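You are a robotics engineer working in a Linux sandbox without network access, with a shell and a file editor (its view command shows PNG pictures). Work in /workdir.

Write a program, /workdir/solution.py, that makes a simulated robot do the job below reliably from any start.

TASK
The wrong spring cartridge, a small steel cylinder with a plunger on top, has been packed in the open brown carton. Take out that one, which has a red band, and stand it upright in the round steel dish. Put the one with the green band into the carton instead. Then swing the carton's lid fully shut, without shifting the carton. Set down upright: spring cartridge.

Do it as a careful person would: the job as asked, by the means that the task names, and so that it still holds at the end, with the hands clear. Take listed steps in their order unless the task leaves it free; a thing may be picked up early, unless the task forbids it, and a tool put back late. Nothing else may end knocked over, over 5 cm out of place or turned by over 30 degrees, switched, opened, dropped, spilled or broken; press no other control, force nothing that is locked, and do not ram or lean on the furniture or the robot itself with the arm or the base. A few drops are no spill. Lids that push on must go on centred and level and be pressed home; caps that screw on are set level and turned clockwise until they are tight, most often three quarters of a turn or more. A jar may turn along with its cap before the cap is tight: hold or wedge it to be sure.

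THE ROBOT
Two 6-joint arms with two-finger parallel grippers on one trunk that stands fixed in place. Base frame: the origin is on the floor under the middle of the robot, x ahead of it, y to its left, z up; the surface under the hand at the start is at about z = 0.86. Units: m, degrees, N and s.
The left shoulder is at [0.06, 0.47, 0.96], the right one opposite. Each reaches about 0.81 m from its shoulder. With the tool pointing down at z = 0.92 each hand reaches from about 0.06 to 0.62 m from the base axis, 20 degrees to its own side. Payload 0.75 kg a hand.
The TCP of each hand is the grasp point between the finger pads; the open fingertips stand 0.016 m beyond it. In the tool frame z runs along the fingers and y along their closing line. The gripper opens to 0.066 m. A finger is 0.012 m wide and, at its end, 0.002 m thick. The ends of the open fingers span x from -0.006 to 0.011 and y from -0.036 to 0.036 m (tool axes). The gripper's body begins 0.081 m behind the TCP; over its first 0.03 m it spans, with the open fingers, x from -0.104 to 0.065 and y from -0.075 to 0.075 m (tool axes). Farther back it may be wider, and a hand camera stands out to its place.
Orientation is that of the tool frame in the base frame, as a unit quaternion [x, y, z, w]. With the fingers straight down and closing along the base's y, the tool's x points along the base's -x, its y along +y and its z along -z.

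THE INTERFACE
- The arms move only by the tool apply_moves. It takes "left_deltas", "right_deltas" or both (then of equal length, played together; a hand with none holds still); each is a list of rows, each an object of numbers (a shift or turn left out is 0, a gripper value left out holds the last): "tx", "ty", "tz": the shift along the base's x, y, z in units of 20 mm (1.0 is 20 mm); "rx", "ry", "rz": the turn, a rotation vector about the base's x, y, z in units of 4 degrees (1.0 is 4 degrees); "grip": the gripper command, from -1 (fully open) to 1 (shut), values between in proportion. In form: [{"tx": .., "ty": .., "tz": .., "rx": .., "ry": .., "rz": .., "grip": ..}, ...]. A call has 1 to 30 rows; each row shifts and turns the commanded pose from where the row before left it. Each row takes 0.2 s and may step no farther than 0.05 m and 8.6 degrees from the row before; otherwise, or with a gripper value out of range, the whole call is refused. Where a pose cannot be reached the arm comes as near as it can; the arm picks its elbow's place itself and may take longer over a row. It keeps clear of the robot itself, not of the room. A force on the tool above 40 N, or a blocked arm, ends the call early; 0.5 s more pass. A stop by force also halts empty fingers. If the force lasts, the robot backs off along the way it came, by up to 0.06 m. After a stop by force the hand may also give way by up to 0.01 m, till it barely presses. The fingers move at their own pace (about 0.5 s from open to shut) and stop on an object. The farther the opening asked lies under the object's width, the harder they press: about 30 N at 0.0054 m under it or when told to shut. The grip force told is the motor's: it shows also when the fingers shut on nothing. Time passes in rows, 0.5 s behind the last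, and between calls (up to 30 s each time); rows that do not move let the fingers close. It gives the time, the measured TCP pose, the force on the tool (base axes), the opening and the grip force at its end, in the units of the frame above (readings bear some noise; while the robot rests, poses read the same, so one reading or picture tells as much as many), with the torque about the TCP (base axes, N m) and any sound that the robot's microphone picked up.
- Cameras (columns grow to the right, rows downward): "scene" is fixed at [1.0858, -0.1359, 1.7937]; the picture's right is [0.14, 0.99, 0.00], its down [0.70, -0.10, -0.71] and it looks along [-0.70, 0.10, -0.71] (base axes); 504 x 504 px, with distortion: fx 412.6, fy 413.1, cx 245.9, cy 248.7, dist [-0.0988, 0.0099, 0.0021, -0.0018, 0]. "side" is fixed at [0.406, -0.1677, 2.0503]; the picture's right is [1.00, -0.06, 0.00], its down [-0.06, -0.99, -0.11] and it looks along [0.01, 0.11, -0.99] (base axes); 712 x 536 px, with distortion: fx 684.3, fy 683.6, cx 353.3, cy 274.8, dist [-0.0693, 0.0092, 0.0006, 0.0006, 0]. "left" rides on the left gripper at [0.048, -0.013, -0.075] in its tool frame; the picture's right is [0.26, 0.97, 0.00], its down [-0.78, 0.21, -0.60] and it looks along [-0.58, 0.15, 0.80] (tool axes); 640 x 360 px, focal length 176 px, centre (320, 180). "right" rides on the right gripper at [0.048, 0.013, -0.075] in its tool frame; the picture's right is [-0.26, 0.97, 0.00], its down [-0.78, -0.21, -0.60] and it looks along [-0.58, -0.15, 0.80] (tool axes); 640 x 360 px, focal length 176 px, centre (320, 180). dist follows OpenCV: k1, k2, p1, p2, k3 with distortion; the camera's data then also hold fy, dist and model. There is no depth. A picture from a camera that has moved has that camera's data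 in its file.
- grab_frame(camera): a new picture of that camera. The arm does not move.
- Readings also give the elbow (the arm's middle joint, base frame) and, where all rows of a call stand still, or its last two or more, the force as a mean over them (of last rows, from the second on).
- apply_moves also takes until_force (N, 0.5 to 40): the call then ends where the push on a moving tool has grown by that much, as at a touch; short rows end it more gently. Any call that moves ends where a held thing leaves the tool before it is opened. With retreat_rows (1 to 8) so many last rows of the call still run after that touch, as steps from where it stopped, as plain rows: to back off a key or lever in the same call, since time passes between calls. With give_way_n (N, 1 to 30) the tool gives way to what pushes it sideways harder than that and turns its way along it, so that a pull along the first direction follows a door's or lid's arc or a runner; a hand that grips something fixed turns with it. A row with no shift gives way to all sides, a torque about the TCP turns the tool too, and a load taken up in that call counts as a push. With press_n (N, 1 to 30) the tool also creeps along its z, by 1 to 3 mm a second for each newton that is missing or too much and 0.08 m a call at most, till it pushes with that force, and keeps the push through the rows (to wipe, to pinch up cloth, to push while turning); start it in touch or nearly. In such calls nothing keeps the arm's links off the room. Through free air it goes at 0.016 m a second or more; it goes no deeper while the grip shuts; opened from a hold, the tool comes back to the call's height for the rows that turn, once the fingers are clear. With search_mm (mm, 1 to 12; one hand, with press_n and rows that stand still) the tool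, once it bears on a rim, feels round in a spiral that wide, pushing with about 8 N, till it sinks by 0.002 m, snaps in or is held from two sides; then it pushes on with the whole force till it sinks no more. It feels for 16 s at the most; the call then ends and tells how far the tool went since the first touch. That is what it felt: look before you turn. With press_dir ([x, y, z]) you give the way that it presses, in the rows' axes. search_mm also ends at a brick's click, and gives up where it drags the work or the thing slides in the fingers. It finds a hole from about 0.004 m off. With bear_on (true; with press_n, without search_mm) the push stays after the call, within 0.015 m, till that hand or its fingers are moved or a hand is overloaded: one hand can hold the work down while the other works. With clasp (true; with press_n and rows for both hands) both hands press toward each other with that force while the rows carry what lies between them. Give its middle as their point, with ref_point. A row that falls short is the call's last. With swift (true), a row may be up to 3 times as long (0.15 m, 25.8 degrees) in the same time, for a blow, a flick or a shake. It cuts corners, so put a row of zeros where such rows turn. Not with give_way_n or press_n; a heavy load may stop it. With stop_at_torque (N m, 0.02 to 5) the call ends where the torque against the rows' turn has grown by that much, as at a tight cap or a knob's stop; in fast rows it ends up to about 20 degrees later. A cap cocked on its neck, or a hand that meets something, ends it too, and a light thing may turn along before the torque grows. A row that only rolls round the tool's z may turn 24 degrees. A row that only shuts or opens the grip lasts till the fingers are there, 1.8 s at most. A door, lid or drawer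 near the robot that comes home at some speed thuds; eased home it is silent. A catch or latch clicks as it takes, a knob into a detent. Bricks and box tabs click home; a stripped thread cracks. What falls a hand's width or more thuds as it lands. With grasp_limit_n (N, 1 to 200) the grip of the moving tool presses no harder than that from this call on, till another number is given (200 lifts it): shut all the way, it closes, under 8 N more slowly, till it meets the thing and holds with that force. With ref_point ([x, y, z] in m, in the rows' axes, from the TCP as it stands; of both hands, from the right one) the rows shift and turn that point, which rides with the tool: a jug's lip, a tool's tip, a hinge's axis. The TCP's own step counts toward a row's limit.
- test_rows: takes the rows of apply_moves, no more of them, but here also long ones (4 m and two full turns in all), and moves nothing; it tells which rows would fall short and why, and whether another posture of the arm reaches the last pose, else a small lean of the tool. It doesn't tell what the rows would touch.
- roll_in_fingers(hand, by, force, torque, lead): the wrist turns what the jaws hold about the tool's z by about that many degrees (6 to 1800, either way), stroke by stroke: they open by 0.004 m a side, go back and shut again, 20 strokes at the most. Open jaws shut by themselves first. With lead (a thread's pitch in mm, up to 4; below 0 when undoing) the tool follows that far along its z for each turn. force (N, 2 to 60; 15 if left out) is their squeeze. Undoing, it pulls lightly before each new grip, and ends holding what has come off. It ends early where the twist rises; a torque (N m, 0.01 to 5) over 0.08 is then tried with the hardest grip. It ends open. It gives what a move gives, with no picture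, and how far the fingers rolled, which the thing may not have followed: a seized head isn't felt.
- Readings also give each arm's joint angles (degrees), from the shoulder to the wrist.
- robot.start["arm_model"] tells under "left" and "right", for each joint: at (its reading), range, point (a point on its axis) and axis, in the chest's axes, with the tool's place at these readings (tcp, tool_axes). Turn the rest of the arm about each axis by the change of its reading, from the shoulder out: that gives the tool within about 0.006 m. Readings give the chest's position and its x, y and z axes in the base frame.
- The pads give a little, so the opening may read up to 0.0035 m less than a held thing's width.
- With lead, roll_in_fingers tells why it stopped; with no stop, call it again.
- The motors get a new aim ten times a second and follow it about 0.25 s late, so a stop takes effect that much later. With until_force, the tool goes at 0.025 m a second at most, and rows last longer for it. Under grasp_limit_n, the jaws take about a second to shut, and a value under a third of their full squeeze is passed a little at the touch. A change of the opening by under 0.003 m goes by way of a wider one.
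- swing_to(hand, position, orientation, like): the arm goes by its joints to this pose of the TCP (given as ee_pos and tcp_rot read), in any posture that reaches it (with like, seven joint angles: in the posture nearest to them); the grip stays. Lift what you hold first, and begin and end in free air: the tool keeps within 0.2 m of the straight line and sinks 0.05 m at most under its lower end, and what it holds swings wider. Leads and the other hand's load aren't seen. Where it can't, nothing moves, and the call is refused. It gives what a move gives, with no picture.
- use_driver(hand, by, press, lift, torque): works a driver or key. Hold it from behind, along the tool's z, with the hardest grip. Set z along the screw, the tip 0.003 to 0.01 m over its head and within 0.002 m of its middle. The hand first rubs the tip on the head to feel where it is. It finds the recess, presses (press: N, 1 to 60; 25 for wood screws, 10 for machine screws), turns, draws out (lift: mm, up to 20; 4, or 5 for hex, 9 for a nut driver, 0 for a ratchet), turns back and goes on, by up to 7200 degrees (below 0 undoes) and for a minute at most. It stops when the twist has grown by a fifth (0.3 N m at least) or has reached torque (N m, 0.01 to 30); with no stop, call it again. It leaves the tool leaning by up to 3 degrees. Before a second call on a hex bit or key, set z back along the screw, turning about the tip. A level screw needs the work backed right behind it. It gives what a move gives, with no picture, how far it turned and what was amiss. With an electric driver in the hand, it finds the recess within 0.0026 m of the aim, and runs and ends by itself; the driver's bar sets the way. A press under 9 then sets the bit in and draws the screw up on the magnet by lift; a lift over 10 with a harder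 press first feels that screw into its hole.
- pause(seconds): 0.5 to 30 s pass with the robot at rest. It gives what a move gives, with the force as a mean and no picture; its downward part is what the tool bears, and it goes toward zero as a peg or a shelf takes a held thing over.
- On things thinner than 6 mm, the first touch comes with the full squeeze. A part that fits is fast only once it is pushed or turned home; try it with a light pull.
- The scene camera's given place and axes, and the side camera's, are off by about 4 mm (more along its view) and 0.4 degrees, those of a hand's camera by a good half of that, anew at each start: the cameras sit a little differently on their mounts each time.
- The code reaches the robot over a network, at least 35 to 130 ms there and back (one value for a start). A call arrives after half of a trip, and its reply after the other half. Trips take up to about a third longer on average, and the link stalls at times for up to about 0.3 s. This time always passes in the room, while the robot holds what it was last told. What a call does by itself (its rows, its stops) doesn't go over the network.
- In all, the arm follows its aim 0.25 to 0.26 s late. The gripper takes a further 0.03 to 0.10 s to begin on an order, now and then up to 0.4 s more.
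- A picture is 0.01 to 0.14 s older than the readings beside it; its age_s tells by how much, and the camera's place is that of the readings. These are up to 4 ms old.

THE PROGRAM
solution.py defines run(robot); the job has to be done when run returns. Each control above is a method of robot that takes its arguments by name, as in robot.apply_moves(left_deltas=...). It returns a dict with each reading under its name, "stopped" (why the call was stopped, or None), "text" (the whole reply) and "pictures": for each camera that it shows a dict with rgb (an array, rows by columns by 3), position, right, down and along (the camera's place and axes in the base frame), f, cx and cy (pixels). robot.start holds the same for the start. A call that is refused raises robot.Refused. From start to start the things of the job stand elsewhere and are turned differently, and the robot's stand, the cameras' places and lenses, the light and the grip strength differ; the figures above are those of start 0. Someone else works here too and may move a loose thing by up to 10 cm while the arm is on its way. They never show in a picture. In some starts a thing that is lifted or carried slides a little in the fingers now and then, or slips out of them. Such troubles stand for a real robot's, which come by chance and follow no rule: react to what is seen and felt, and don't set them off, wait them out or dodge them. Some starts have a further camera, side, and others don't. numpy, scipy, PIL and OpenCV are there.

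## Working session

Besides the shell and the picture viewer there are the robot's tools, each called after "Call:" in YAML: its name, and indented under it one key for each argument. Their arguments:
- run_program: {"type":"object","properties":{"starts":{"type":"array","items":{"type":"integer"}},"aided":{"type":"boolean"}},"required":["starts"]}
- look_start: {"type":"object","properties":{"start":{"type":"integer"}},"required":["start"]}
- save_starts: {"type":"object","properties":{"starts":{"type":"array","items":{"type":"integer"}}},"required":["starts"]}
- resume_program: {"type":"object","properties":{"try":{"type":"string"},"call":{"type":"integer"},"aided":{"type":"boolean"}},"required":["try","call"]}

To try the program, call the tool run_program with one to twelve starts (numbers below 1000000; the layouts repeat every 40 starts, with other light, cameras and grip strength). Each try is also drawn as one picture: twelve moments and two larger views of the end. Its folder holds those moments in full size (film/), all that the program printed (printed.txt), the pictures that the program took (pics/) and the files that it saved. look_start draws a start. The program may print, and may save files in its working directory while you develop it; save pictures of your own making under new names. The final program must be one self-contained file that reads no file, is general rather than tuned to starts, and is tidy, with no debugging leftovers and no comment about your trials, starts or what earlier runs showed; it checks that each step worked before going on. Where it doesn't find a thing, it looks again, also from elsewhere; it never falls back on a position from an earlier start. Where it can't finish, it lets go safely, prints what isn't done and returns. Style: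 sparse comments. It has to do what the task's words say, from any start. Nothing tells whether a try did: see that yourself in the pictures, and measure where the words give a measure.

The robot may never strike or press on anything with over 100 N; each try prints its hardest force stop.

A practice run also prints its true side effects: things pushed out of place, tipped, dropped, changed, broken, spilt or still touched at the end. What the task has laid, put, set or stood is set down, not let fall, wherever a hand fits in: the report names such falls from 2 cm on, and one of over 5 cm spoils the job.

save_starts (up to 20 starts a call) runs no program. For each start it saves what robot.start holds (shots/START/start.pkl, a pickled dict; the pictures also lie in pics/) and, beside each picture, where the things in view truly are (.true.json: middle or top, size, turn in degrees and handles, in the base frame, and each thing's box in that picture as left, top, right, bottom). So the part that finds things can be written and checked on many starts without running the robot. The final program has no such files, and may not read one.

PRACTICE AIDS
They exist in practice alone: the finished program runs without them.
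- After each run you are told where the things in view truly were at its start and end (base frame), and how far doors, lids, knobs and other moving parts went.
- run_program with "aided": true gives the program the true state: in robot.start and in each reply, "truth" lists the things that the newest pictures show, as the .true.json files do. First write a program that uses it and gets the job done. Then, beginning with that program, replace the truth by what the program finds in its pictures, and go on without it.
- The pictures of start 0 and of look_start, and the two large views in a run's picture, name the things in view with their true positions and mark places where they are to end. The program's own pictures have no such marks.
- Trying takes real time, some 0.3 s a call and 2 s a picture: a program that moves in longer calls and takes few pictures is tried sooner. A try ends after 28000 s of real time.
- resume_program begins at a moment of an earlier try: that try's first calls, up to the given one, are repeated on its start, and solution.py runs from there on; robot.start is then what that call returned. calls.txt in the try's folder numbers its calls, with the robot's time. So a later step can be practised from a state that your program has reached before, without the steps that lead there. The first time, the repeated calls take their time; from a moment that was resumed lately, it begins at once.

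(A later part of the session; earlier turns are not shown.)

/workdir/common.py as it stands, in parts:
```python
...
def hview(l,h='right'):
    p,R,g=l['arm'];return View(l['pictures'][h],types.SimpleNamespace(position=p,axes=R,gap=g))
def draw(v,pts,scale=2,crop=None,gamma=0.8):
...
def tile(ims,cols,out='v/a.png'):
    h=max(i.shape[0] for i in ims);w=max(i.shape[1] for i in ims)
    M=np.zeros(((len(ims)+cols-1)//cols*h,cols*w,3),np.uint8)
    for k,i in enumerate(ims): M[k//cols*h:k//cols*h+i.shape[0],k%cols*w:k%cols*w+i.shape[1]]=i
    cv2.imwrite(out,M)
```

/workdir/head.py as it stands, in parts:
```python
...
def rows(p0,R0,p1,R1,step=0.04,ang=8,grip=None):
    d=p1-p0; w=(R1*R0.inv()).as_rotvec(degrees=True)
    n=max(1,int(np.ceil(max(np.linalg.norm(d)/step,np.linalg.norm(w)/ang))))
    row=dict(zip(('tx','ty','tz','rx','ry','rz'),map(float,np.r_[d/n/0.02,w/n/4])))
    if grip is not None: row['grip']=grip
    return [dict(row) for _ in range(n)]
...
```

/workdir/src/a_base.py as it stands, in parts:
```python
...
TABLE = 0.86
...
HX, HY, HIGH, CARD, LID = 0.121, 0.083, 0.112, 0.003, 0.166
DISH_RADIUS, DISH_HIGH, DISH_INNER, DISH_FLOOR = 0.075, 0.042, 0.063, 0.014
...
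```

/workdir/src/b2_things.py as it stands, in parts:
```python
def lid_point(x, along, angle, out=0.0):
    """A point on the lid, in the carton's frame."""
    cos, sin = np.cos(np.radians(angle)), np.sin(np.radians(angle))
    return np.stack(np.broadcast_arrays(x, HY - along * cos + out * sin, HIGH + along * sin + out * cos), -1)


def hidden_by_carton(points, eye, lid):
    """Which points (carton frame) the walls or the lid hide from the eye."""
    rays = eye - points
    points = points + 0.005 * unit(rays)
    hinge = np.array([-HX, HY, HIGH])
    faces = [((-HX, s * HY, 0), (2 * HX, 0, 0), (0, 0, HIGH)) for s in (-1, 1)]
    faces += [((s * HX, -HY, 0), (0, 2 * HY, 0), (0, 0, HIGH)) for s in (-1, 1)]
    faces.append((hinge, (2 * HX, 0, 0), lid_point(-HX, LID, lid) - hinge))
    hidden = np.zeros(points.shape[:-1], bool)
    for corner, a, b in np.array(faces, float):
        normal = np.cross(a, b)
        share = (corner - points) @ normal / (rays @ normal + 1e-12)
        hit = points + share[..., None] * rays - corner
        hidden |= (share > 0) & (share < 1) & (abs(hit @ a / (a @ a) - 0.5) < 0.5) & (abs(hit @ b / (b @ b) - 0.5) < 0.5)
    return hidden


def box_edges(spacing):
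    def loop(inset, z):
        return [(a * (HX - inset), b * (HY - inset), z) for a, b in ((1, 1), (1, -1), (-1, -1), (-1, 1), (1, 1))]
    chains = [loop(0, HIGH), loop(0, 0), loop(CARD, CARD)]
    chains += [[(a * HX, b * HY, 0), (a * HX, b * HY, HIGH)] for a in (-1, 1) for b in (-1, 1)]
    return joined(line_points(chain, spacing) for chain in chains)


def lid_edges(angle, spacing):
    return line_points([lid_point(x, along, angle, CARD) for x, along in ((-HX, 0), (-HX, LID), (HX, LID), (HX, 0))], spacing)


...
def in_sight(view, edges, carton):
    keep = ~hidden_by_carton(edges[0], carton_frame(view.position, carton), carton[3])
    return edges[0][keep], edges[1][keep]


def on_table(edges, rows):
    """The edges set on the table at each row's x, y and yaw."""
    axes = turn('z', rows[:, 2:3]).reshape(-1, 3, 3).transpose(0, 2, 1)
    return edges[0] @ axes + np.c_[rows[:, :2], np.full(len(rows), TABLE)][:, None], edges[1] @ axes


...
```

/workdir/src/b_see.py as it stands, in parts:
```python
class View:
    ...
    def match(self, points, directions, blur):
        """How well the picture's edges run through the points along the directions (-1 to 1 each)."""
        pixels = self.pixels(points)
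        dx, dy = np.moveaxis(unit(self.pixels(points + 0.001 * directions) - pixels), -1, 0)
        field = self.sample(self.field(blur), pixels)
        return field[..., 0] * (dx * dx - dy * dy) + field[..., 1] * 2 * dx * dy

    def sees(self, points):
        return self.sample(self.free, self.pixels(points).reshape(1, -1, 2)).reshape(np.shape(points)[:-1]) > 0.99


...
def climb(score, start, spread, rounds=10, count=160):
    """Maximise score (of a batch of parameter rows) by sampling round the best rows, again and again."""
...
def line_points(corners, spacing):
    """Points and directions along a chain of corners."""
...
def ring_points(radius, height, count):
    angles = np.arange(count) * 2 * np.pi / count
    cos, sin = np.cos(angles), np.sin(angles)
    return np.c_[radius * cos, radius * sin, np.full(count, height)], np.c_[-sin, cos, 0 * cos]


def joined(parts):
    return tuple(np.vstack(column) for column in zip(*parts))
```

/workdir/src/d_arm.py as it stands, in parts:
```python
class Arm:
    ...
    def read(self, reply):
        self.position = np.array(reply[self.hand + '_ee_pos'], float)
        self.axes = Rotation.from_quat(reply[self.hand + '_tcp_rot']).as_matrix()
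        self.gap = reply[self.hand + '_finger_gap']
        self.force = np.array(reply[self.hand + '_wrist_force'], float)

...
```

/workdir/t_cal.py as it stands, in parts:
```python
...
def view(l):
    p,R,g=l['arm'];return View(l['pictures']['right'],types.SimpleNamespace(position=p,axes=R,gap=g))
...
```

```bash
cd /workdir; cat t_fit.py t_blob.py t_plan.py t_glob.py; cat head.py; cat runs/009_start2/printed.txt; cat runs/009_start2/calls.txt | head -50; ls runs/009_start2
```

```text
from common import *
L=pickle.load(open(sys.argv[1]+'/log.pkl','rb'));ims=[]
for l in L:
    v=hview(l);C=[t for t in l['truth'] if t['name']=='spring cartridge']
    c=min(C,key=lambda t:np.linalg.norm(np.array(t['centre'])-v.tcp))['centre'];t=time.time()
    m,a,f=fit_cartridge(v,np.array(c)+0.003*UP,UP,0.025)
    print(l['tag'],((m-c)*1000).round(),a,round(f,2),round(band_redness(v,m,a),2),round(time.time()-t,2))
    B=np.c_[(*across(a),a)];ims.append(draw(v,[cartridge_edges((v.position-m)@B)[0]@B.T+m],3,(v.pixels(m),45)))
tile(ims,7)
from common import *
for s in range(int(sys.argv[1]),40,int(sys.argv[2])):
    st,th=shot(s);o=[s];t=time.time()
    V=[View(st['pictures'][c]) for c in('scene','side')]
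    for vs in(V[:1],V):
        c,f=find_carton(vs,near=np.r_[th['parts carton'][:2],0,110]);c[3]=110;d,g=find_dish(vs)
        S=likely_spots(vs,{'carton':c,'dish':d})
        name=lambda p:'G' if np.linalg.norm(p[:2]-th['green'][:2])<0.025 else 'R' if np.linalg.norm(p[:2]-th['red'][:2])<0.025 else '?'
        o+=['| dish',int(np.linalg.norm(d-th['dish'][:2])*1000),round(g,2),' '.join('%s%.2f'%(name(p),q) for p,q in S)]
    print(*o)
exec(open('src/a_base.py').read()+open('src/c_plan.py').read())
import time
np.set_printoptions(precision=3,suppress=True,linewidth=150)
pts=hand_points(0.05);print(len(pts))
for c in[(0.45,-0.05),(0.5,-0.05),(0.45,0),(0.5,0),(0.45,0.05)]:
    w={'carton':(*c,0,110),'dish':None}
    t=time.time()
    P=poses_at(np.array([c[0],c[1]+0.001,0.863+0.018]),np.arange(-150,151,5),np.arange(-40,41,2))
    r=rate_poses(P,w,pts)-abs(P[:,4])*5e-5
    p=P[r.argmax()];path=way_out(p,w,pts,1.03)
    print(c,round(time.time()-t,2),p,path[-1],rate_poses(path,w,pts)*1000)
from common import *
for s in range(int(sys.argv[1]),40,int(sys.argv[2])):
    st,th=shot(s);o=[s];t=time.time()
    V=[View(st['pictures'][c]) for c in('scene','side')]
    for vs in(V[:1],V):
        c,f=find_carton(vs);d,g=find_dish(vs)
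        o+=['|',((c[:2]-th['parts carton'][:2])*1000).round(),c[2:].round(1),round(f,2),((d-th['dish'][:2])*1000).round(),round(g,2)]
    print(*o,round(time.time()-t,1))
import numpy as np, pickle
from scipy.spatial.transform import Rotation as Rot
LOG=[]
def pose(r,h): return np.array(r[h+'_ee_pos']),Rot.from_quat(r[h+'_tcp_rot'])
def rows(p0,R0,p1,R1,step=0.04,ang=8,grip=None):
    d=p1-p0; w=(R1*R0.inv()).as_rotvec(degrees=True)
    n=max(1,int(np.ceil(max(np.linalg.norm(d)/step,np.linalg.norm(w)/ang))))
    row=dict(zip(('tx','ty','tz','rx','ry','rz'),map(float,np.r_[d/n/0.02,w/n/4])))
    if grip is not None: row['grip']=grip
    return [dict(row) for _ in range(n)]
def TR(az,lean,flip=0):
    return Rot.from_euler('z',az,degrees=True)*Rot.from_euler('y',180-lean,degrees=True)*Rot.from_euler('z',180*flip,degrees=True)
def thing(r,n,k=0):
    l=[t for t in r['truth'] if t['name']==n]
    return l[k] if len(l)>k else {}
def run(robot):
    last=dict(robot.start)
    def go(h,p,R,grip=None,step=0.04,quiet=False,**kw):
        p=np.array(p,float)
        rs=rows(*pose(last,h),p,R,grip=grip,step=step)+[{},{}]
        for i in range(0,len(rs),30):
            r=robot.apply_moves(**{h+'_deltas':rs[i:i+30]},**kw)
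            if r['stopped']: break
        q,Q=pose(r,h)
        last.update(r)
        tail=r['text'].split('\n')
        extra=[t for t in tail if not t.startswith(('t:','left','right','chest'))]
        if not quiet: print(h[0],p.round(3),'err',((q-p)*1000).round(1),(Q*R.inv()).as_rotvec(degrees=True).round(1),r['stopped'],r[h+'_wrist_force'],r[h+'_joint angles'],r[h+'_finger_gap'],extra)
        return r
    def snap(*cs):
        for c in cs:
            r=robot.grab_frame(camera=c); r['state']={k:v for k,v in last.items() if k!='pictures'}; LOG.append(r)
        return r
    try:
        body(robot,last,go,snap)
    finally:
        pickle.dump(LOG,open('log.pkl','wb'))
[  0.45   -0.051   0.893 -90.     -2.   ] 0.020784721806584656
red_top [ 0.447 -0.115  1.023] [-3.5   -3.582 -5.123] 0.05 [-16.8 -16.6  -7.1] [([0.45, -0.049, 0.876], 0), ([0.419, -0.188, 0.873], 0)] [[0.45, -0.05, 0.916]]
red_mid [ 0.446 -0.074  0.964] [-4.4   -4.782 -4.323] 0.05 [-17.1 -19.3  -4.5] [([0.45, -0.049, 0.876], 0), ([0.419, -0.188, 0.873], 0)] [[0.45, -0.05, 0.916]]
red_hover [ 0.447 -0.054  0.922] [-2.7   -2.382 -1.323] 0.05 [3.1 3.1 5.6] [([0.45, -0.049, 0.876], 0), ([0.419, -0.188, 0.873], 0)] [[0.45, -0.05, 0.916]]
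red_low [ 0.447 -0.054  0.888] [-3.3   -2.782 -4.523] 0.05 [4.9 4.1 5.4] [([0.45, -0.049, 0.876], 0), ([0.419, -0.188, 0.873], 0)] [[0.45, -0.05, 0.916]]
red_shut [ 0.447 -0.054  0.888] [-3.1   -2.582 -4.723] 0.019 [4.9 5.3 5.3] [([0.447, -0.047, 0.877], 4), ([0.419, -0.188, 0.873], 0)] [[0.45, -0.05, 0.916]]
red_up [ 0.449 -0.108  1.003] [ -0.7     3.018 -24.623] 0.019 [23.  21.4  5.4] [([0.448, -0.101, 0.993], 5), ([0.419, -0.188, 0.873], 0)] [[0.45, -0.05, 0.916]]
[  0.43   -0.334   0.893 -90.     -2.   ] 0.020488057442374717
dish_top [ 0.429 -0.333  1.015] [ -1.      1.118 -12.623] 0.019 [17.6  6.1  4.3] [([0.426, -0.319, 1.005], 6), ([0.419, -0.188, 0.873], 0)] [[0.45, -0.05, 0.916]]
dish_hover [ 0.427 -0.335  0.926] [-2.9   -0.482  2.777] 0.019 [2.4 1.5 5.8] [([0.425, -0.322, 0.916], 5), ([0.419, -0.188, 0.873], 0)] [[0.45, -0.05, 0.916]]
dish_low [ 0.428 -0.335  0.897] [-1.6   -0.482  7.477] 0.0187 [ 3.3  0.9 14.7] [([0.427, -0.321, 0.888], 2), ([0.419, -0.188, 0.873], 0)] [[0.45, -0.05, 0.916]]
dish_open [ 0.429 -0.334  0.897] [-1.3    0.418  7.077] 0.049 [-2.5  0.  12.9] [([0.451, -0.312, 0.887], 1), ([0.419, -0.188, 0.873], 0)] [[0.45, -0.05, 0.916]]
dish_up [ 0.428 -0.335  1.012] [ -2.1    -0.182 -15.423] 0.0496 [ 0.2  0.5 -8.8] [([0.449, -0.313, 0.887], 0), ([0.419, -0.188, 0.873], 0)] [[0.45, -0.05, 0.916]]
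[ 0.419 -0.186  0.89  90.    -2.   ] 0.013340255761917129
green_top [ 0.417 -0.193  1.022] [-2.    -1.518 -2.823] 0.0496 [-14.9 -11.7  -7.8] [([0.449, -0.313, 0.887], 0), ([0.419, -0.188, 0.873], 0)] [[0.45, -0.05, 0.916]]
green_mid [ 0.417 -0.193  0.965] [-2.3   -0.918 -0.123] 0.0496 [3.4 2.6 6. ] [([0.449, -0.313, 0.887], 0), ([0.419, -0.188, 0.873], 0)] [[0.45, -0.05, 0.916]]
green_hover [ 0.416 -0.192  0.922] [-2.6   -0.818  2.077] 0.0496 [2.  1.6 6.4] [([0.449, -0.313, 0.887], 0), ([0.419, -0.188, 0.873], 0)] [[0.45, -0.05, 0.916]]
green_low [ 0.418 -0.188  0.891] [-1.    -2.018  1.177] 0.0496 [2.4 2.  6.4] [([0.449, -0.313, 0.887], 0), ([0.419, -0.188, 0.873], 0)] [[0.45, -0.05, 0.916]]
green_shut [ 0.418 -0.188  0.891] [-0.7   -2.118  1.077] 0.0204 [2.3 1.1 8. ] [([0.449, -0.313, 0.887], 0), ([0.416, -0.187, 0.874], 3)] [[0.45, -0.05, 0.916]]
green_up [ 0.418 -0.192  1.004] [ -1.3    -0.418 -20.423] 0.0204 [-1.2  0.  -8.8] [([0.449, -0.313, 0.887], 0), ([0.415, -0.191, 0.988], 5)] [[0.45, -0.05, 0.916]]
box_top [ 0.45  -0.112  1.023] [-0.4   -0.582 -5.223] 0.0197 [-21.5 -19.9 -12.1] [([0.449, -0.313, 0.887], 0), ([0.449, -0.126, 1.006], 6)] [[0.45, -0.05, 0.916]]
box_hover [ 0.448 -0.053  0.923] [-2.    -1.882 -0.123] 0.0197 [3.3 2.5 5.7] [([0.449, -0.313, 0.887], 0), ([0.448, -0.068, 0.906], 6)] [[0.45, -0.05, 0.916]]
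box_low [ 0.447 -0.051  0.893] [-2.6    0.618  2.777] 0.0197 [14.9 16.3 16.5] [([0.449, -0.313, 0.887], 0), ([0.448, -0.066, 0.876], 1)] [[0.45, -0.05, 0.916]]
box_open [ 0.447 -0.051  0.889] [-2.9    0.118 -0.623] 0.0496 [3.5 4.7 5.4] [([0.449, -0.313, 0.887], 0), ([0.448, -0.066, 0.876], 0)] [[0.45, -0.05, 0.916]]
box_up [ 0.451 -0.107  1.004] [  1.      4.018 -23.423] 0.0496 [18.1 17.2  2.6] [([0.449, -0.313, 0.887], 0), ([0.448, -0.066, 0.876], 0)] [[0.45, -0.05, 0.916]]
1 4.2 s apply_moves
2 4.2 s grab_frame
3 5.9 s apply_moves
4 6.0 s grab_frame
5 7.5 s apply_moves
6 7.6 s grab_frame
7 9.3 s apply_moves
8 9.4 s grab_frame
9 10.7 s apply_moves
10 10.8 s grab_frame
11 13.5 s apply_moves
12 13.6 s grab_frame
13 16.2 s apply_moves
14 16.3 s grab_frame
15 18.7 s apply_moves
16 18.7 s grab_frame
17 21.1 s apply_moves
18 21.1 s grab_frame
19 22.6 s apply_moves
20 22.6 s grab_frame
21 25.4 s apply_moves
22 25.4 s grab_frame
23 31.7 s apply_moves
24 31.7 s grab_frame
25 33.5 s apply_moves
26 33.5 s grab_frame
27 35.1 s apply_moves
28 35.1 s grab_frame
29 36.9 s apply_moves
30 36.9 s grab_frame
31 38.3 s apply_moves
32 38.3 s grab_frame
33 41.1 s apply_moves
34 41.1 s grab_frame
35 47.3 s apply_moves
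36 47.3 s grab_frame
37 49.7 s apply_moves
38 49.7 s grab_frame
39 52.1 s apply_moves
40 52.1 s grab_frame
41 53.5 s apply_moves
42 53.5 s grab_frame
43 56.3 s apply_moves
44 56.3 s grab_frame
calls.txt
film
film.png
log.pkl
pics
printed.txt
solution.py
```

View /workdir/runs/009_start2/film.png

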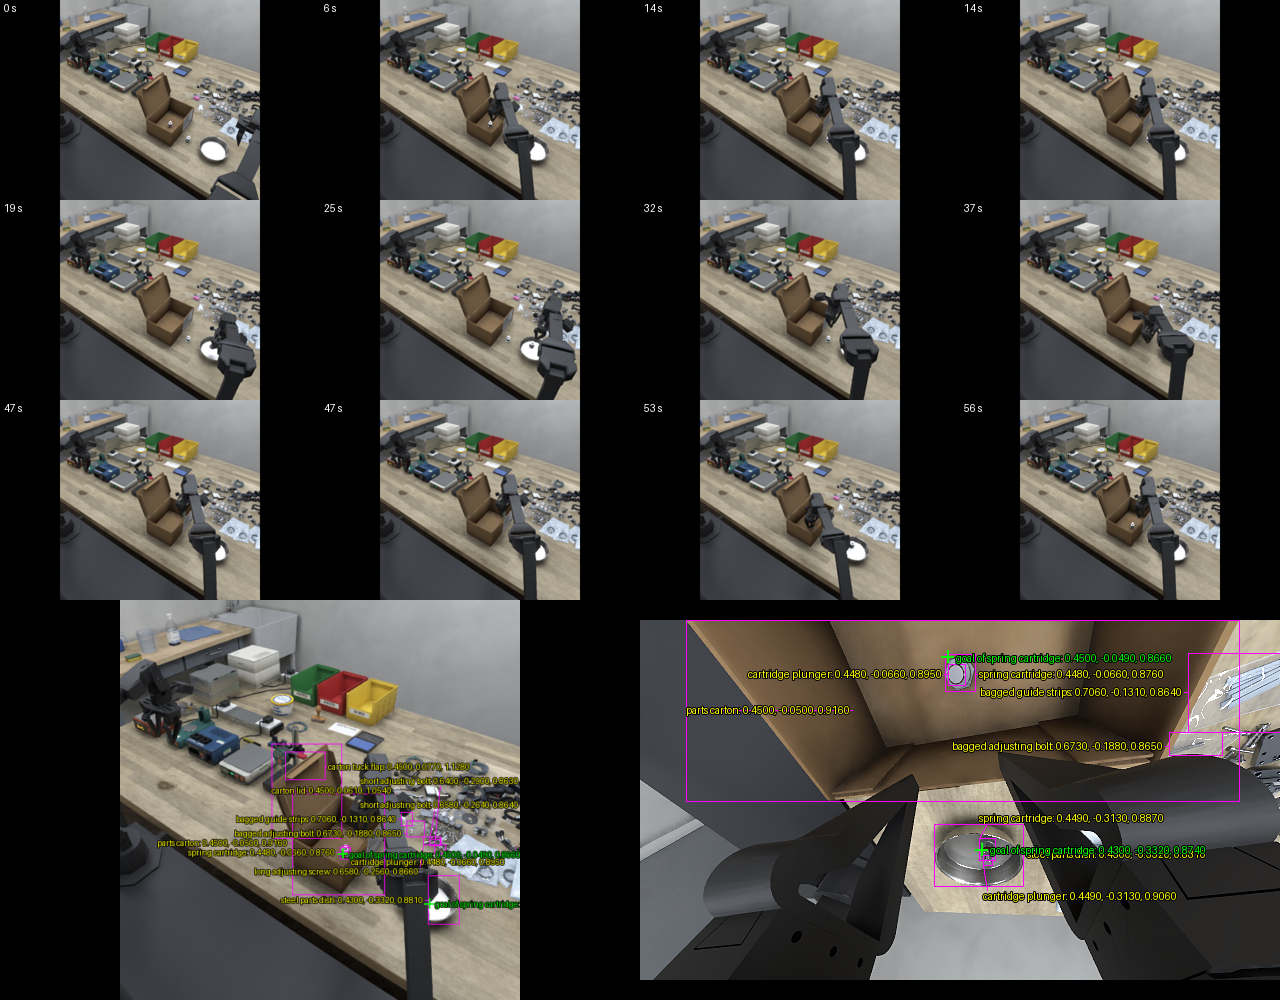

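```bash
cd /workdir; cat > t_show.py <<'EOF'
from common import *
L=pickle.load(open(sys.argv[1]+'/log.pkl','rb'));ims=[]
for l in L:
    if len(sys.argv)>2 and l['tag'] not in sys.argv[2:]: continue
    v=hview(l)
    im=draw(v,[],1)
    cv2.putText(im,l['tag'],(5,20),0,0.7,(0,255,255),2);ims.append(im)
tile(ims,3)
EOF
OMP_NUM_THREADS=1 python t_show.py runs/009_start2 red_top red_mid red_hover red_low red_shut red_up dish_top dish_hover dish_open green_top green_hover box_top; cat shots/5/pics/000_scene.true.json | head -80
```

```text
{"time_s": 0.0, "things": [{"name": "spring cartridge", "centre": [0.55, 0.051, 0.876], "size": [0.026, 0.03, 0.027], "yaw": -90.0, "tilt": 0, "foot_top_z": [0.863, 0.89], "box": [326, 321, 338, 334]}, {"name": "dish", "top": [0.553, -0.142, 0.874], "size": [0.094, 0.094], "yaw": -77.0}, {"name": "spring cartridge", "centre": [0.357, -0.235, 0.873], "size": [0.026, 0.03, 0.027], "yaw": -18.0, "tilt": 0, "foot_top_z": [0.86, 0.887], "box": [188, 319, 200, 332]}, {"name": "parts carton", "centre": [0.55, 0.05, 0.916], "size": [0.242, 0.166, 0.112], "yaw": 0.0, "tilt": 0, "foot_top_z": [0.86, 0.972], "box": [277, 258, 401, 382]}, {"name": "carton lid", "centre": [0.55, 0.161, 1.054], "handles": [[0.55, 0.19, 1.13]], "moves": "turns", "axis": [-1.0, 0.0, 0.0], "pivot": [0.429, 0.133, 0.974], "now": 110.1, "shut_open": [0.0, 175.0], "box": [332, 202, 436, 320]}, {"name": "cartridge plunger", "centre": [0.357, -0.235, 0.892], "handles": [[0.357, -0.235, 0.9]], "moves": "slides", "axis": [0.0, 0.0, -1.0], "now": -0.0, "shut_open": [0.0, 0.009], "box": [190, 316, 196, 323]}, {"name": "carton tuck flap", "centre": [0.55, 0.177, 1.128], "moves": "turns", "axis": [1.0, 0.0, 0.0], "pivot": [0.429, 0.187, 1.125], "now": -4.0, "shut_open": [-4.0, 35.0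], "box": [363, 213, 418, 251]}, {"name": "lifting lever", "centre": [0.679, 0.321, 1.044], "handles": [[0.679, 0.288, 1.044]], "moves": "turns", "axis": [1.0, 0.0, 0.0], "pivot": [0.679, 0.34, 1.044], "now": 0.0, "shut_open": [0.0, 30.0], "box": [449, 254, 486, 279]}, {"name": "gauge zero key", "centre": [0.679, 0.385, 0.985], "handles": [[0.678, 0.385, 0.985]], "moves": "slides", "axis": [1.0, 0.0, 0.0], "now": -0.0, "shut_open": [0.0, 0.002]}, {"name": "gauge spindle", "centre": [0.689, 0.385, 0.998], "moves": "slides", "axis": [0.0, 0.0, 1.0], "now": -0.0, "shut_open": [0.0, 0.03], "box": [464, 252, 489, 303]}]}
```

View /workdir/v/a.png

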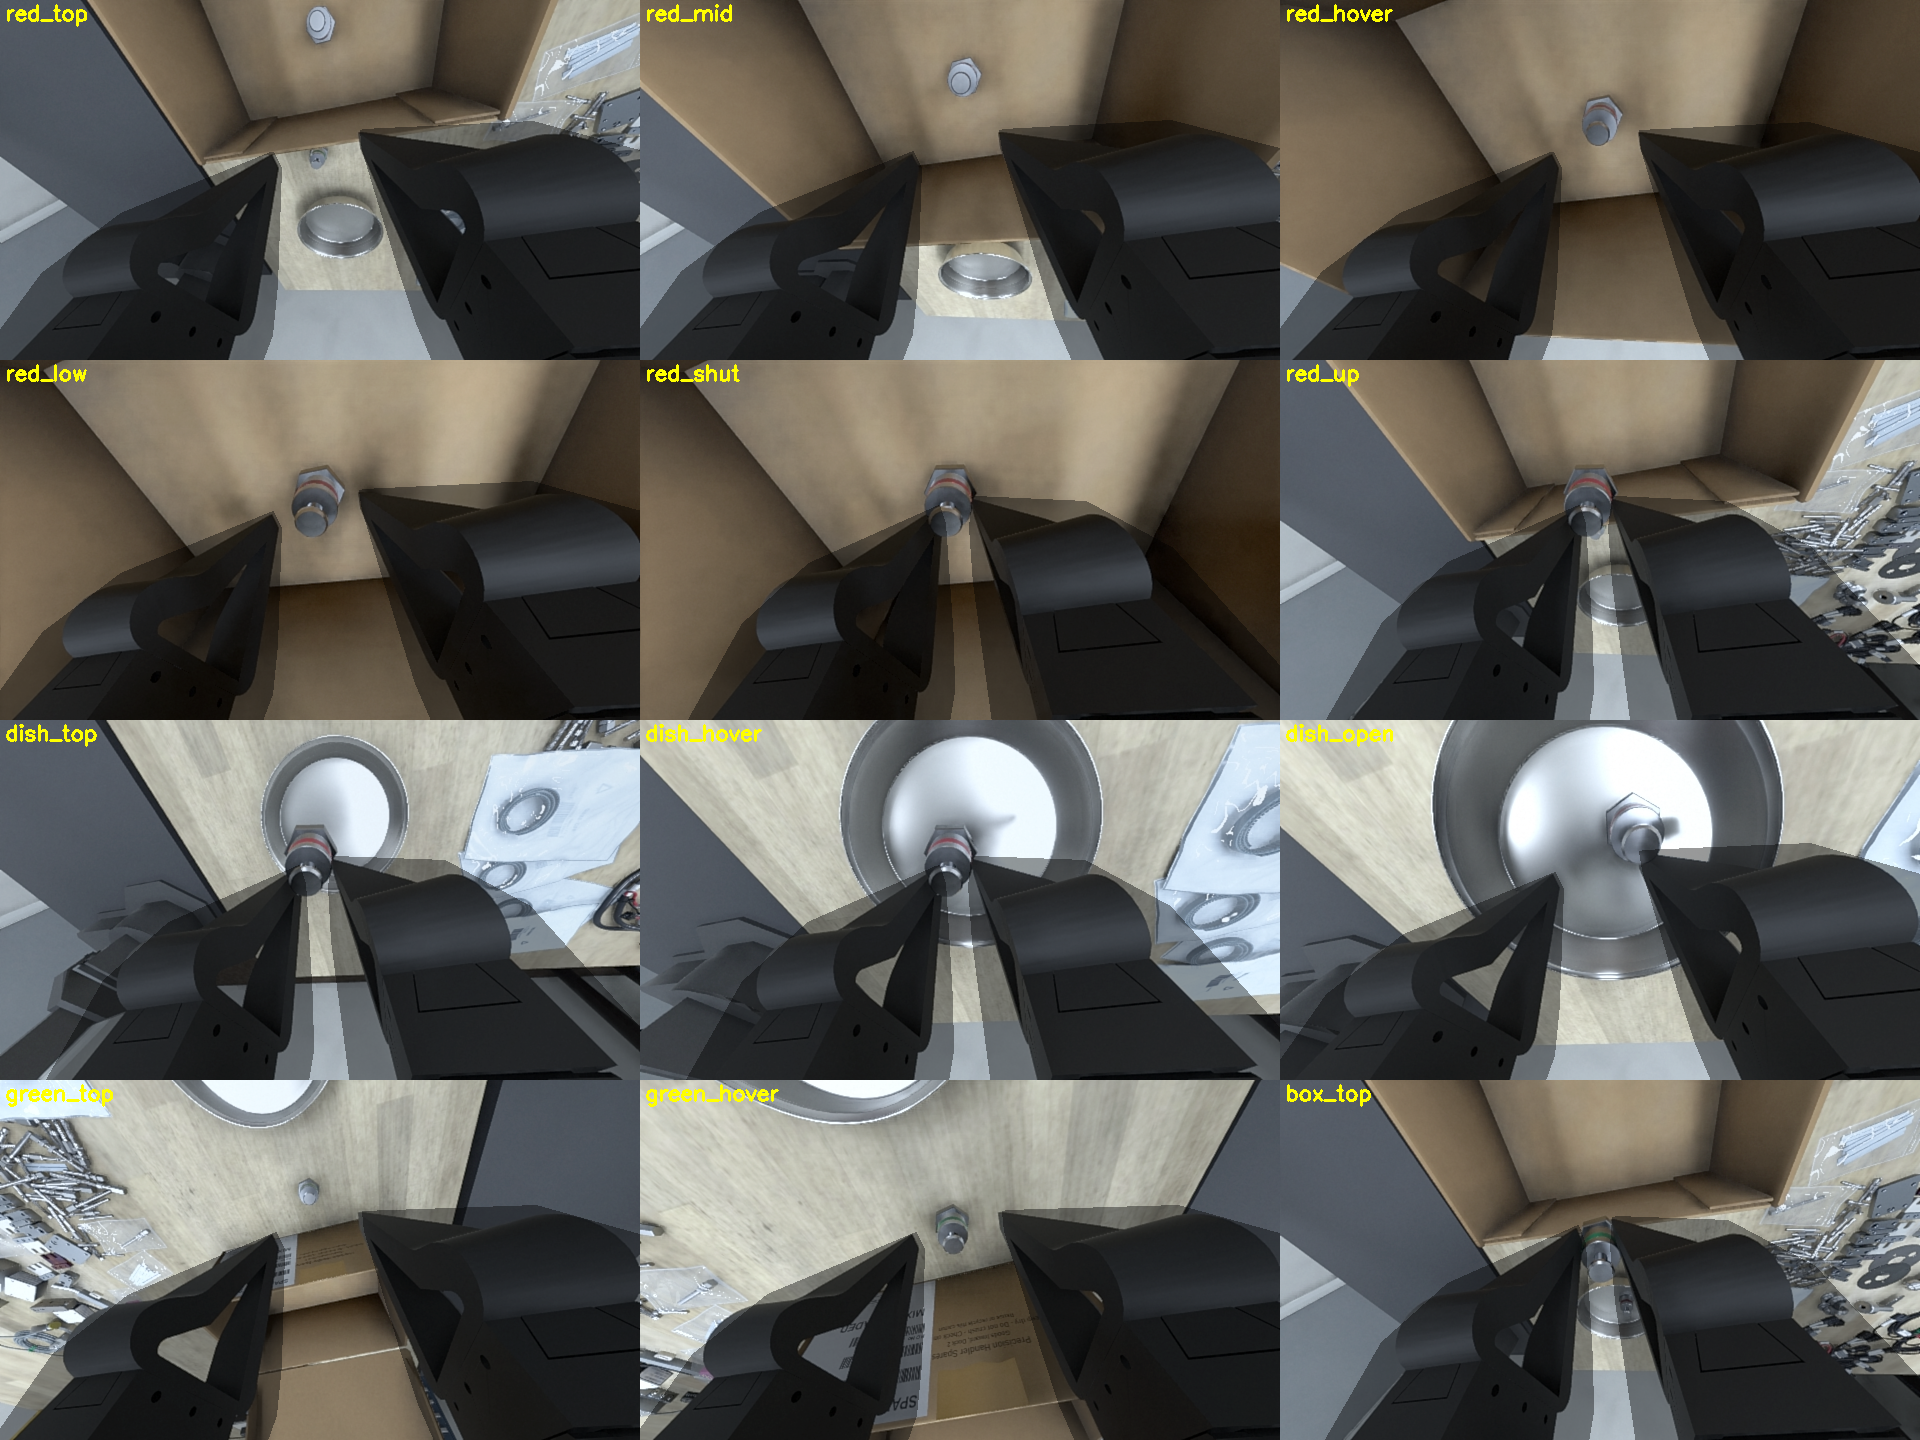

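```bash
cd /workdir; python - <<'EOF'
import re
p='src/b2_things.py';s=open(p).read()
a=s.index('def hidden_by_carton');b=s.index('def lid_edges')
s=s[:a]+'''def hidden_by_carton(points, eye, lid):
    """Which points (carton frame) the walls or the lid hide from the eye."""
    x, y, z = HX - CARD / 2, HY - CARD / 2, HIGH - 0.001
    faces = [((-x, s * y, -CARD), (2 * x, 0, 0), (0, 0, z + CARD)) for s in (-1, 1)]
    faces += [((s * x, -y, -CARD), (0, 2 * y, 0), (0, 0, z + CARD)) for s in (-1, 1)]
    hinge = lid_point(-x, 0, lid, 0.001)
    faces.append((hinge, (2 * x, 0, 0), lid_point(-x, LID - CARD, lid, 0.001) - hinge))
    rays = eye - points
    hidden = np.zeros(points.shape[:-1], bool)
    for corner, a, b in np.array(faces, float):
        normal = np.cross(a, b)
        share = (corner - points) @ normal / (rays @ normal + 1e-12)
        hit = points + share[..., None] * rays - corner
        within = np.maximum(abs(hit @ a / (a @ a) - 0.5), abs(hit @ b / (b @ b) - 0.5)) < 0.5
        hidden |= (share > 0) & (share < 1) & within
    return hidden


def box_edges(spacing):
    def loop(inset, z):
        return [(a * (HX - inset), b * (HY - inset), z) for a, b in ((1, 1), (1, -1), (-1, -1), (-1, 1), (1, 1))]
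    chains = [loop(0, HIGH), loop(0, 0), loop(CARD, CARD)]
    for inset in (0, CARD):
        chains += zip(loop(inset, inset)[1:], loop(inset, HIGH)[1:])
    return joined(line_points(chain, spacing) for chain in chains)


'''+s[b:]
s+='''def fit_hand(view, edges, shift, tilt, spin):
    """The shift and turn of the hand about its TCP that lay the edges on the picture, and how well they fit."""
    pivot = view.position - view.tcp

    def scorer(guess, blur):
        def unmoved(rows):
            back = Rotation.from_rotvec(rows[:, 3:], degrees=True).as_matrix()
            return (edges[0] - view.position - rows[:, None, :3]) @ back + view.position, edges[1] @ back

        count = max(view.sees(unmoved(guess[None])[0]).sum(), 30)
        return lambda rows: (view.match(*unmoved(rows), blur).sum(1) / count
                             - 0.002 * ((rows / spread) ** 2).sum(1))

    spread = np.r_[shift, tilt, tilt, spin]
    row = np.zeros(6)
    for blur, share, count in ((5, 1, 400), (2, 0.35, 160), (0.7, 0.12, 120)):
        row, fit = climb(scorer(row, blur), row, share * spread, 10, count)
    spun = Rotation.from_rotvec(row[3:], degrees=True).as_matrix()
    return row[:3] + pivot - spun @ pivot, spun, fit


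'''
open(p,'w').write(s)
EOF
cat > t_hand.py <<'EOF'
from common import *
L=pickle.load(open(sys.argv[1]+'/log.pkl','rb'));ims=[]
c=[t for t in L[0]['truth'] if t['name']=='parts carton'][0]['centre'];carton=(c[0],c[1],0,110)
d=np.array([t for l in L for t in l['truth'] if t['name']=='dish'][0]['top'][:2])
rng=np.random.default_rng(1)
for l in L:
    v=hview(l)
    if l['tag'].startswith('dish'):
        e=joined([ring_points(DISH_RADIUS, DISH_HIGH, 90), ring_points(DISH_INNER, DISH_FLOOR, 70)]);e=(e[0]+np.r_[d,TABLE],e[1]);spin=0.1
    else:
        e=in_sight(v,joined([box_edges(0.005),lid_edges(110,0.005)]),carton);e=[x[0] for x in on_table(e,np.array([carton[:3]]))];spin=3
    o=[]
    for k in range(3):
        t=time.time();off=np.r_[rng.normal(0,0.01,2),0]*(k>0)
        s,E,f=fit_hand(v,(e[0]+off,e[1]),(0.012,0.012,0.005),3,spin)
        o+=[((s-off)*1000).round(),Rotation.from_matrix(E).as_rotvec(degrees=True).round(1),round(f,2),'|']
        if k==0: P=(e[0]-v.tcp-s)@E+v.tcp
    print(l['tag'],*o,round(time.time()-t,2))
    if l['tag'] in sys.argv[2:]: ims.append(draw(v,[P[v.sees(P)]],1.5))
tile(ims,2)
EOF
OMP_NUM_THREADS=1 python t_hand.py runs/009_start2 red_top red_mid red_hover dish_top dish_hover green_top
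```

```text
red_top [ 5. -6.  4.] [1.6 4.4 2.2] 0.6 | [ 5. -7.  4.] [1.7 4.5 2.2] 0.59 | [11. -9.  4.] [2.6 6.3 1.5] 0.58 | 0.54
red_mid [-7. -1.  4.] [-0.4  1.2  4.4] 0.75 | [-6. -4.  4.] [0.9 1.  3.9] 0.73 | [-1. -2.  6.] [0.6 2.8 4. ] 0.74 | 0.62
red_hover [ 3. -9.  2.] [3.2 3.6 3.7] 0.76 | [ 3. -9.  2.] [3.1 3.5 3.7] 0.78 | [ 3. -9.  2.] [3.2 3.6 3.7] 0.77 | 0.49
red_low [-1. -4.  3.] [1.2 2.3 3.4] 0.88 | [-1. -3.  3.] [1.1 2.5 3.1] 0.89 | [-1. -4.  3.] [1.1 2.2 3.6] 0.88 | 0.49
red_shut [-7. -5.  3.] [1.  0.2 2.4] 0.88 | [-6. -6.  3.] [1.1 0.7 2.5] 0.86 | [-6. -6.  3.] [1.1 0.8 2.5] 0.86 | 0.53
red_up [ 6. -7.  3.] [1.9 5.  1.7] 0.55 | [ 7. -7.  3.] [2.  5.2 1.6] 0.55 | [ 5. -6.  3.] [1.7 4.5 1.9] 0.55 | 0.49
dish_top [ 1.  5. -0.] [ 1.6  3.3 -0. ] 0.69 | [1. 5. 1.] [1.3 3.2 0. ] 0.69 | [2. 5. 0.] [ 1.3  3.6 -0. ] 0.69 | 0.2
dish_hover [ 0. -1.  1.] [3.3 2.8 0. ] 0.88 | [ 0. -1.  1.] [3.3 2.7 0. ] 0.88 | [ 0. -1.  1.] [3.3 2.7 0. ] 0.88 | 0.2
dish_low [-2. -1.  1.] [ 3.5  0.7 -0. ] 0.95 | [-1.  1.  2.] [0.6 1.4 0. ] 0.93 | [-2. -1.  1.] [ 3.5  0.7 -0. ] 0.95 | 0.16
dish_open [ 0. -0.  1.] [2.7 2.5 0.1] 0.91 | [ 0. -1.  1.] [ 2.8  2.5 -0. ] 0.91 | [ 0. -1.  1.] [2.8 2.4 0. ] 0.91 | 0.2
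dish_up [2. 4. 1.] [1.9 3.6 0. ] 0.81 | [3. 4. 1.] [1.8 3.9 0. ] 0.81 | [2. 4. 1.] [1.9 3.6 0. ] 0.8 | 0.19
green_top [-13.  -8.   3.] [1.9 3.1 2. ] 0.81 | [-5. -8.  4.] [1.9 4.  3.3] 0.81 | [-13.  -8.   3.] [1.9 3.1 2. ] 0.81 | 0.61
green_mid [ 1. -8. -2.] [3.  3.2 0.6] 0.94 | [-4. -8. -2.] [2.9 3.3 0.6] 0.94 | [-3. -8. -1.] [2.8 3.1 0.7] 0.93 | 0.5
green_hover [ 31. -24. -13.] [14.9  2.7 -3.4] 0.63 | [-12. -23. -13.] [14.8  3.2 -0.6] 0.76 | [  4. -13.  -2.] [5.5 3.9 1.5] 0.66 | 0.52
green_low [ -3. -41.  20.] [ 6.6  2.4 -0.6] 0.6 | [ -2. -42.  18.] [ 7.7  2.5 -0.1] 0.6 | [ -8. -43.  17.] [ 8.5  2.5 -0.3] 0.61 | 0.33
green_shut [-33.  16.  11.] [ 0.5 -9.2  1.1] 0.38 | [-23.  38.   8.] [ 1.  -9.9 -4.5] 0.29 | [-62.  57.   5.] [ -9.9 -11.5 -11.2] 0.27 | 0.34
green_up [-1. -3. -2.] [1.8 0.7 4.2] 0.65 | [ 5. -4. -1.] [1.8 1.5 5.3] 0.67 | [ 4. -4. -1.] [1.7 1.5 5.1] 0.67 | 0.59
box_top [ 5. -7.  3.] [1.8 4.2 2.6] 0.61 | [ 6. -8.  3.] [2.  4.5 2.5] 0.61 | [ 6. -8.  3.] [2.  4.7 2.3] 0.61 | 0.57
box_hover [-2. -1.  4.] [2.2 2.  3.3] 0.62 | [ 0. -7.  3.] [2.4 2.7 4.2] 0.6 | [-4.  1.  4.] [2.2 1.3 2.8] 0.64 | 0.54
box_low [ 14. -12.  11.] [1.2 4.2 2.4] 0.67 | [ 20. -14.  11.] [1.2 6.1 2.3] 0.65 | [ 17. -15.  11.] [1.9 5.1 1.6] 0.65 | 0.55
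box_open [-3. -4.  3.] [1.1 1.6 3.7] 0.85 | [ 3. -3.  3.] [1.2 4.  3.1] 0.84 | [-3. -4.  3.] [1.1 1.6 3.7] 0.84 | 0.52
box_up [ 6. -6.  3.] [1.7 5.  1.8] 0.62 | [ 6. -6.  3.] [1.5 4.7 2. ] 0.63 | [ 5. -6.  3.] [1.6 4.6 2. ] 0.63 | 0.58
```

View /workdir/v/a.png

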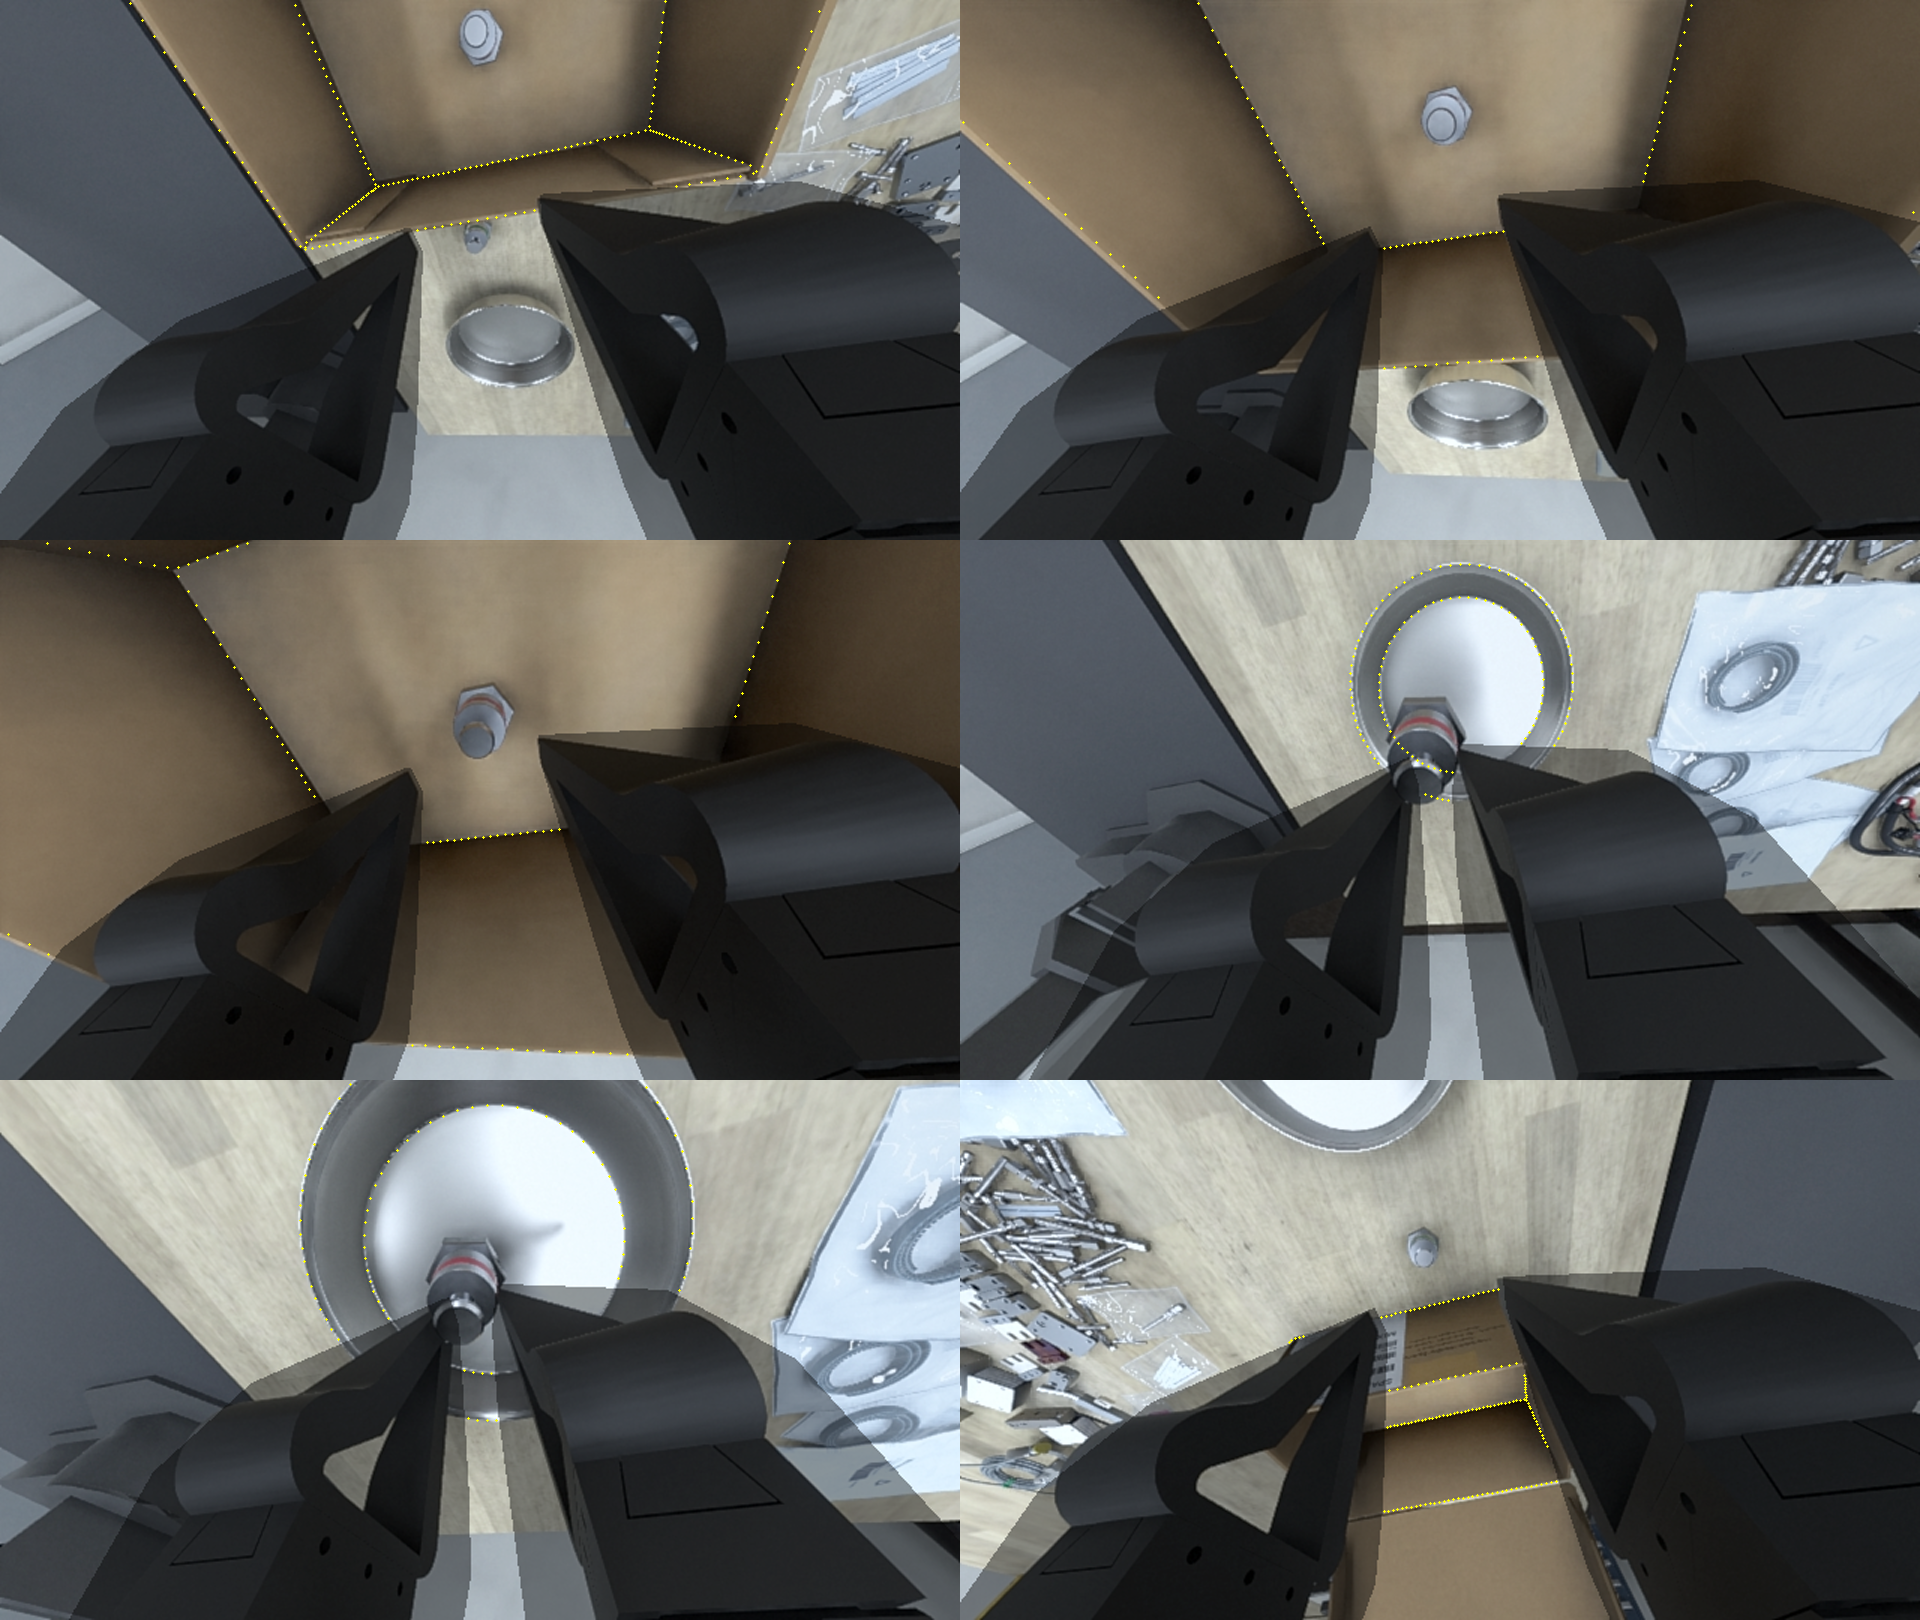

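```bash
cd /workdir; cat > z.py <<'EOF'
from common import *
L={l['tag']:l for l in pickle.load(open('runs/009_start2/log.pkl','rb'))}
def im(t): return (np.clip(hview(L[t]).rgb**0.55*1.1,0,1)*255).astype(np.uint8)[...,::-1]
a=cv2.resize(im('red_top')[0:200,60:560],None,fx=3.2,fy=3.2,interpolation=cv2.INTER_CUBIC)
b=cv2.resize(im('red_mid')[0:300,0:640],None,fx=2.5,fy=2.5,interpolation=cv2.INTER_CUBIC)
cv2.imwrite('v/a.png',np.vstack([a,b]))
EOF
python z.py
```

```text
(no output)
```

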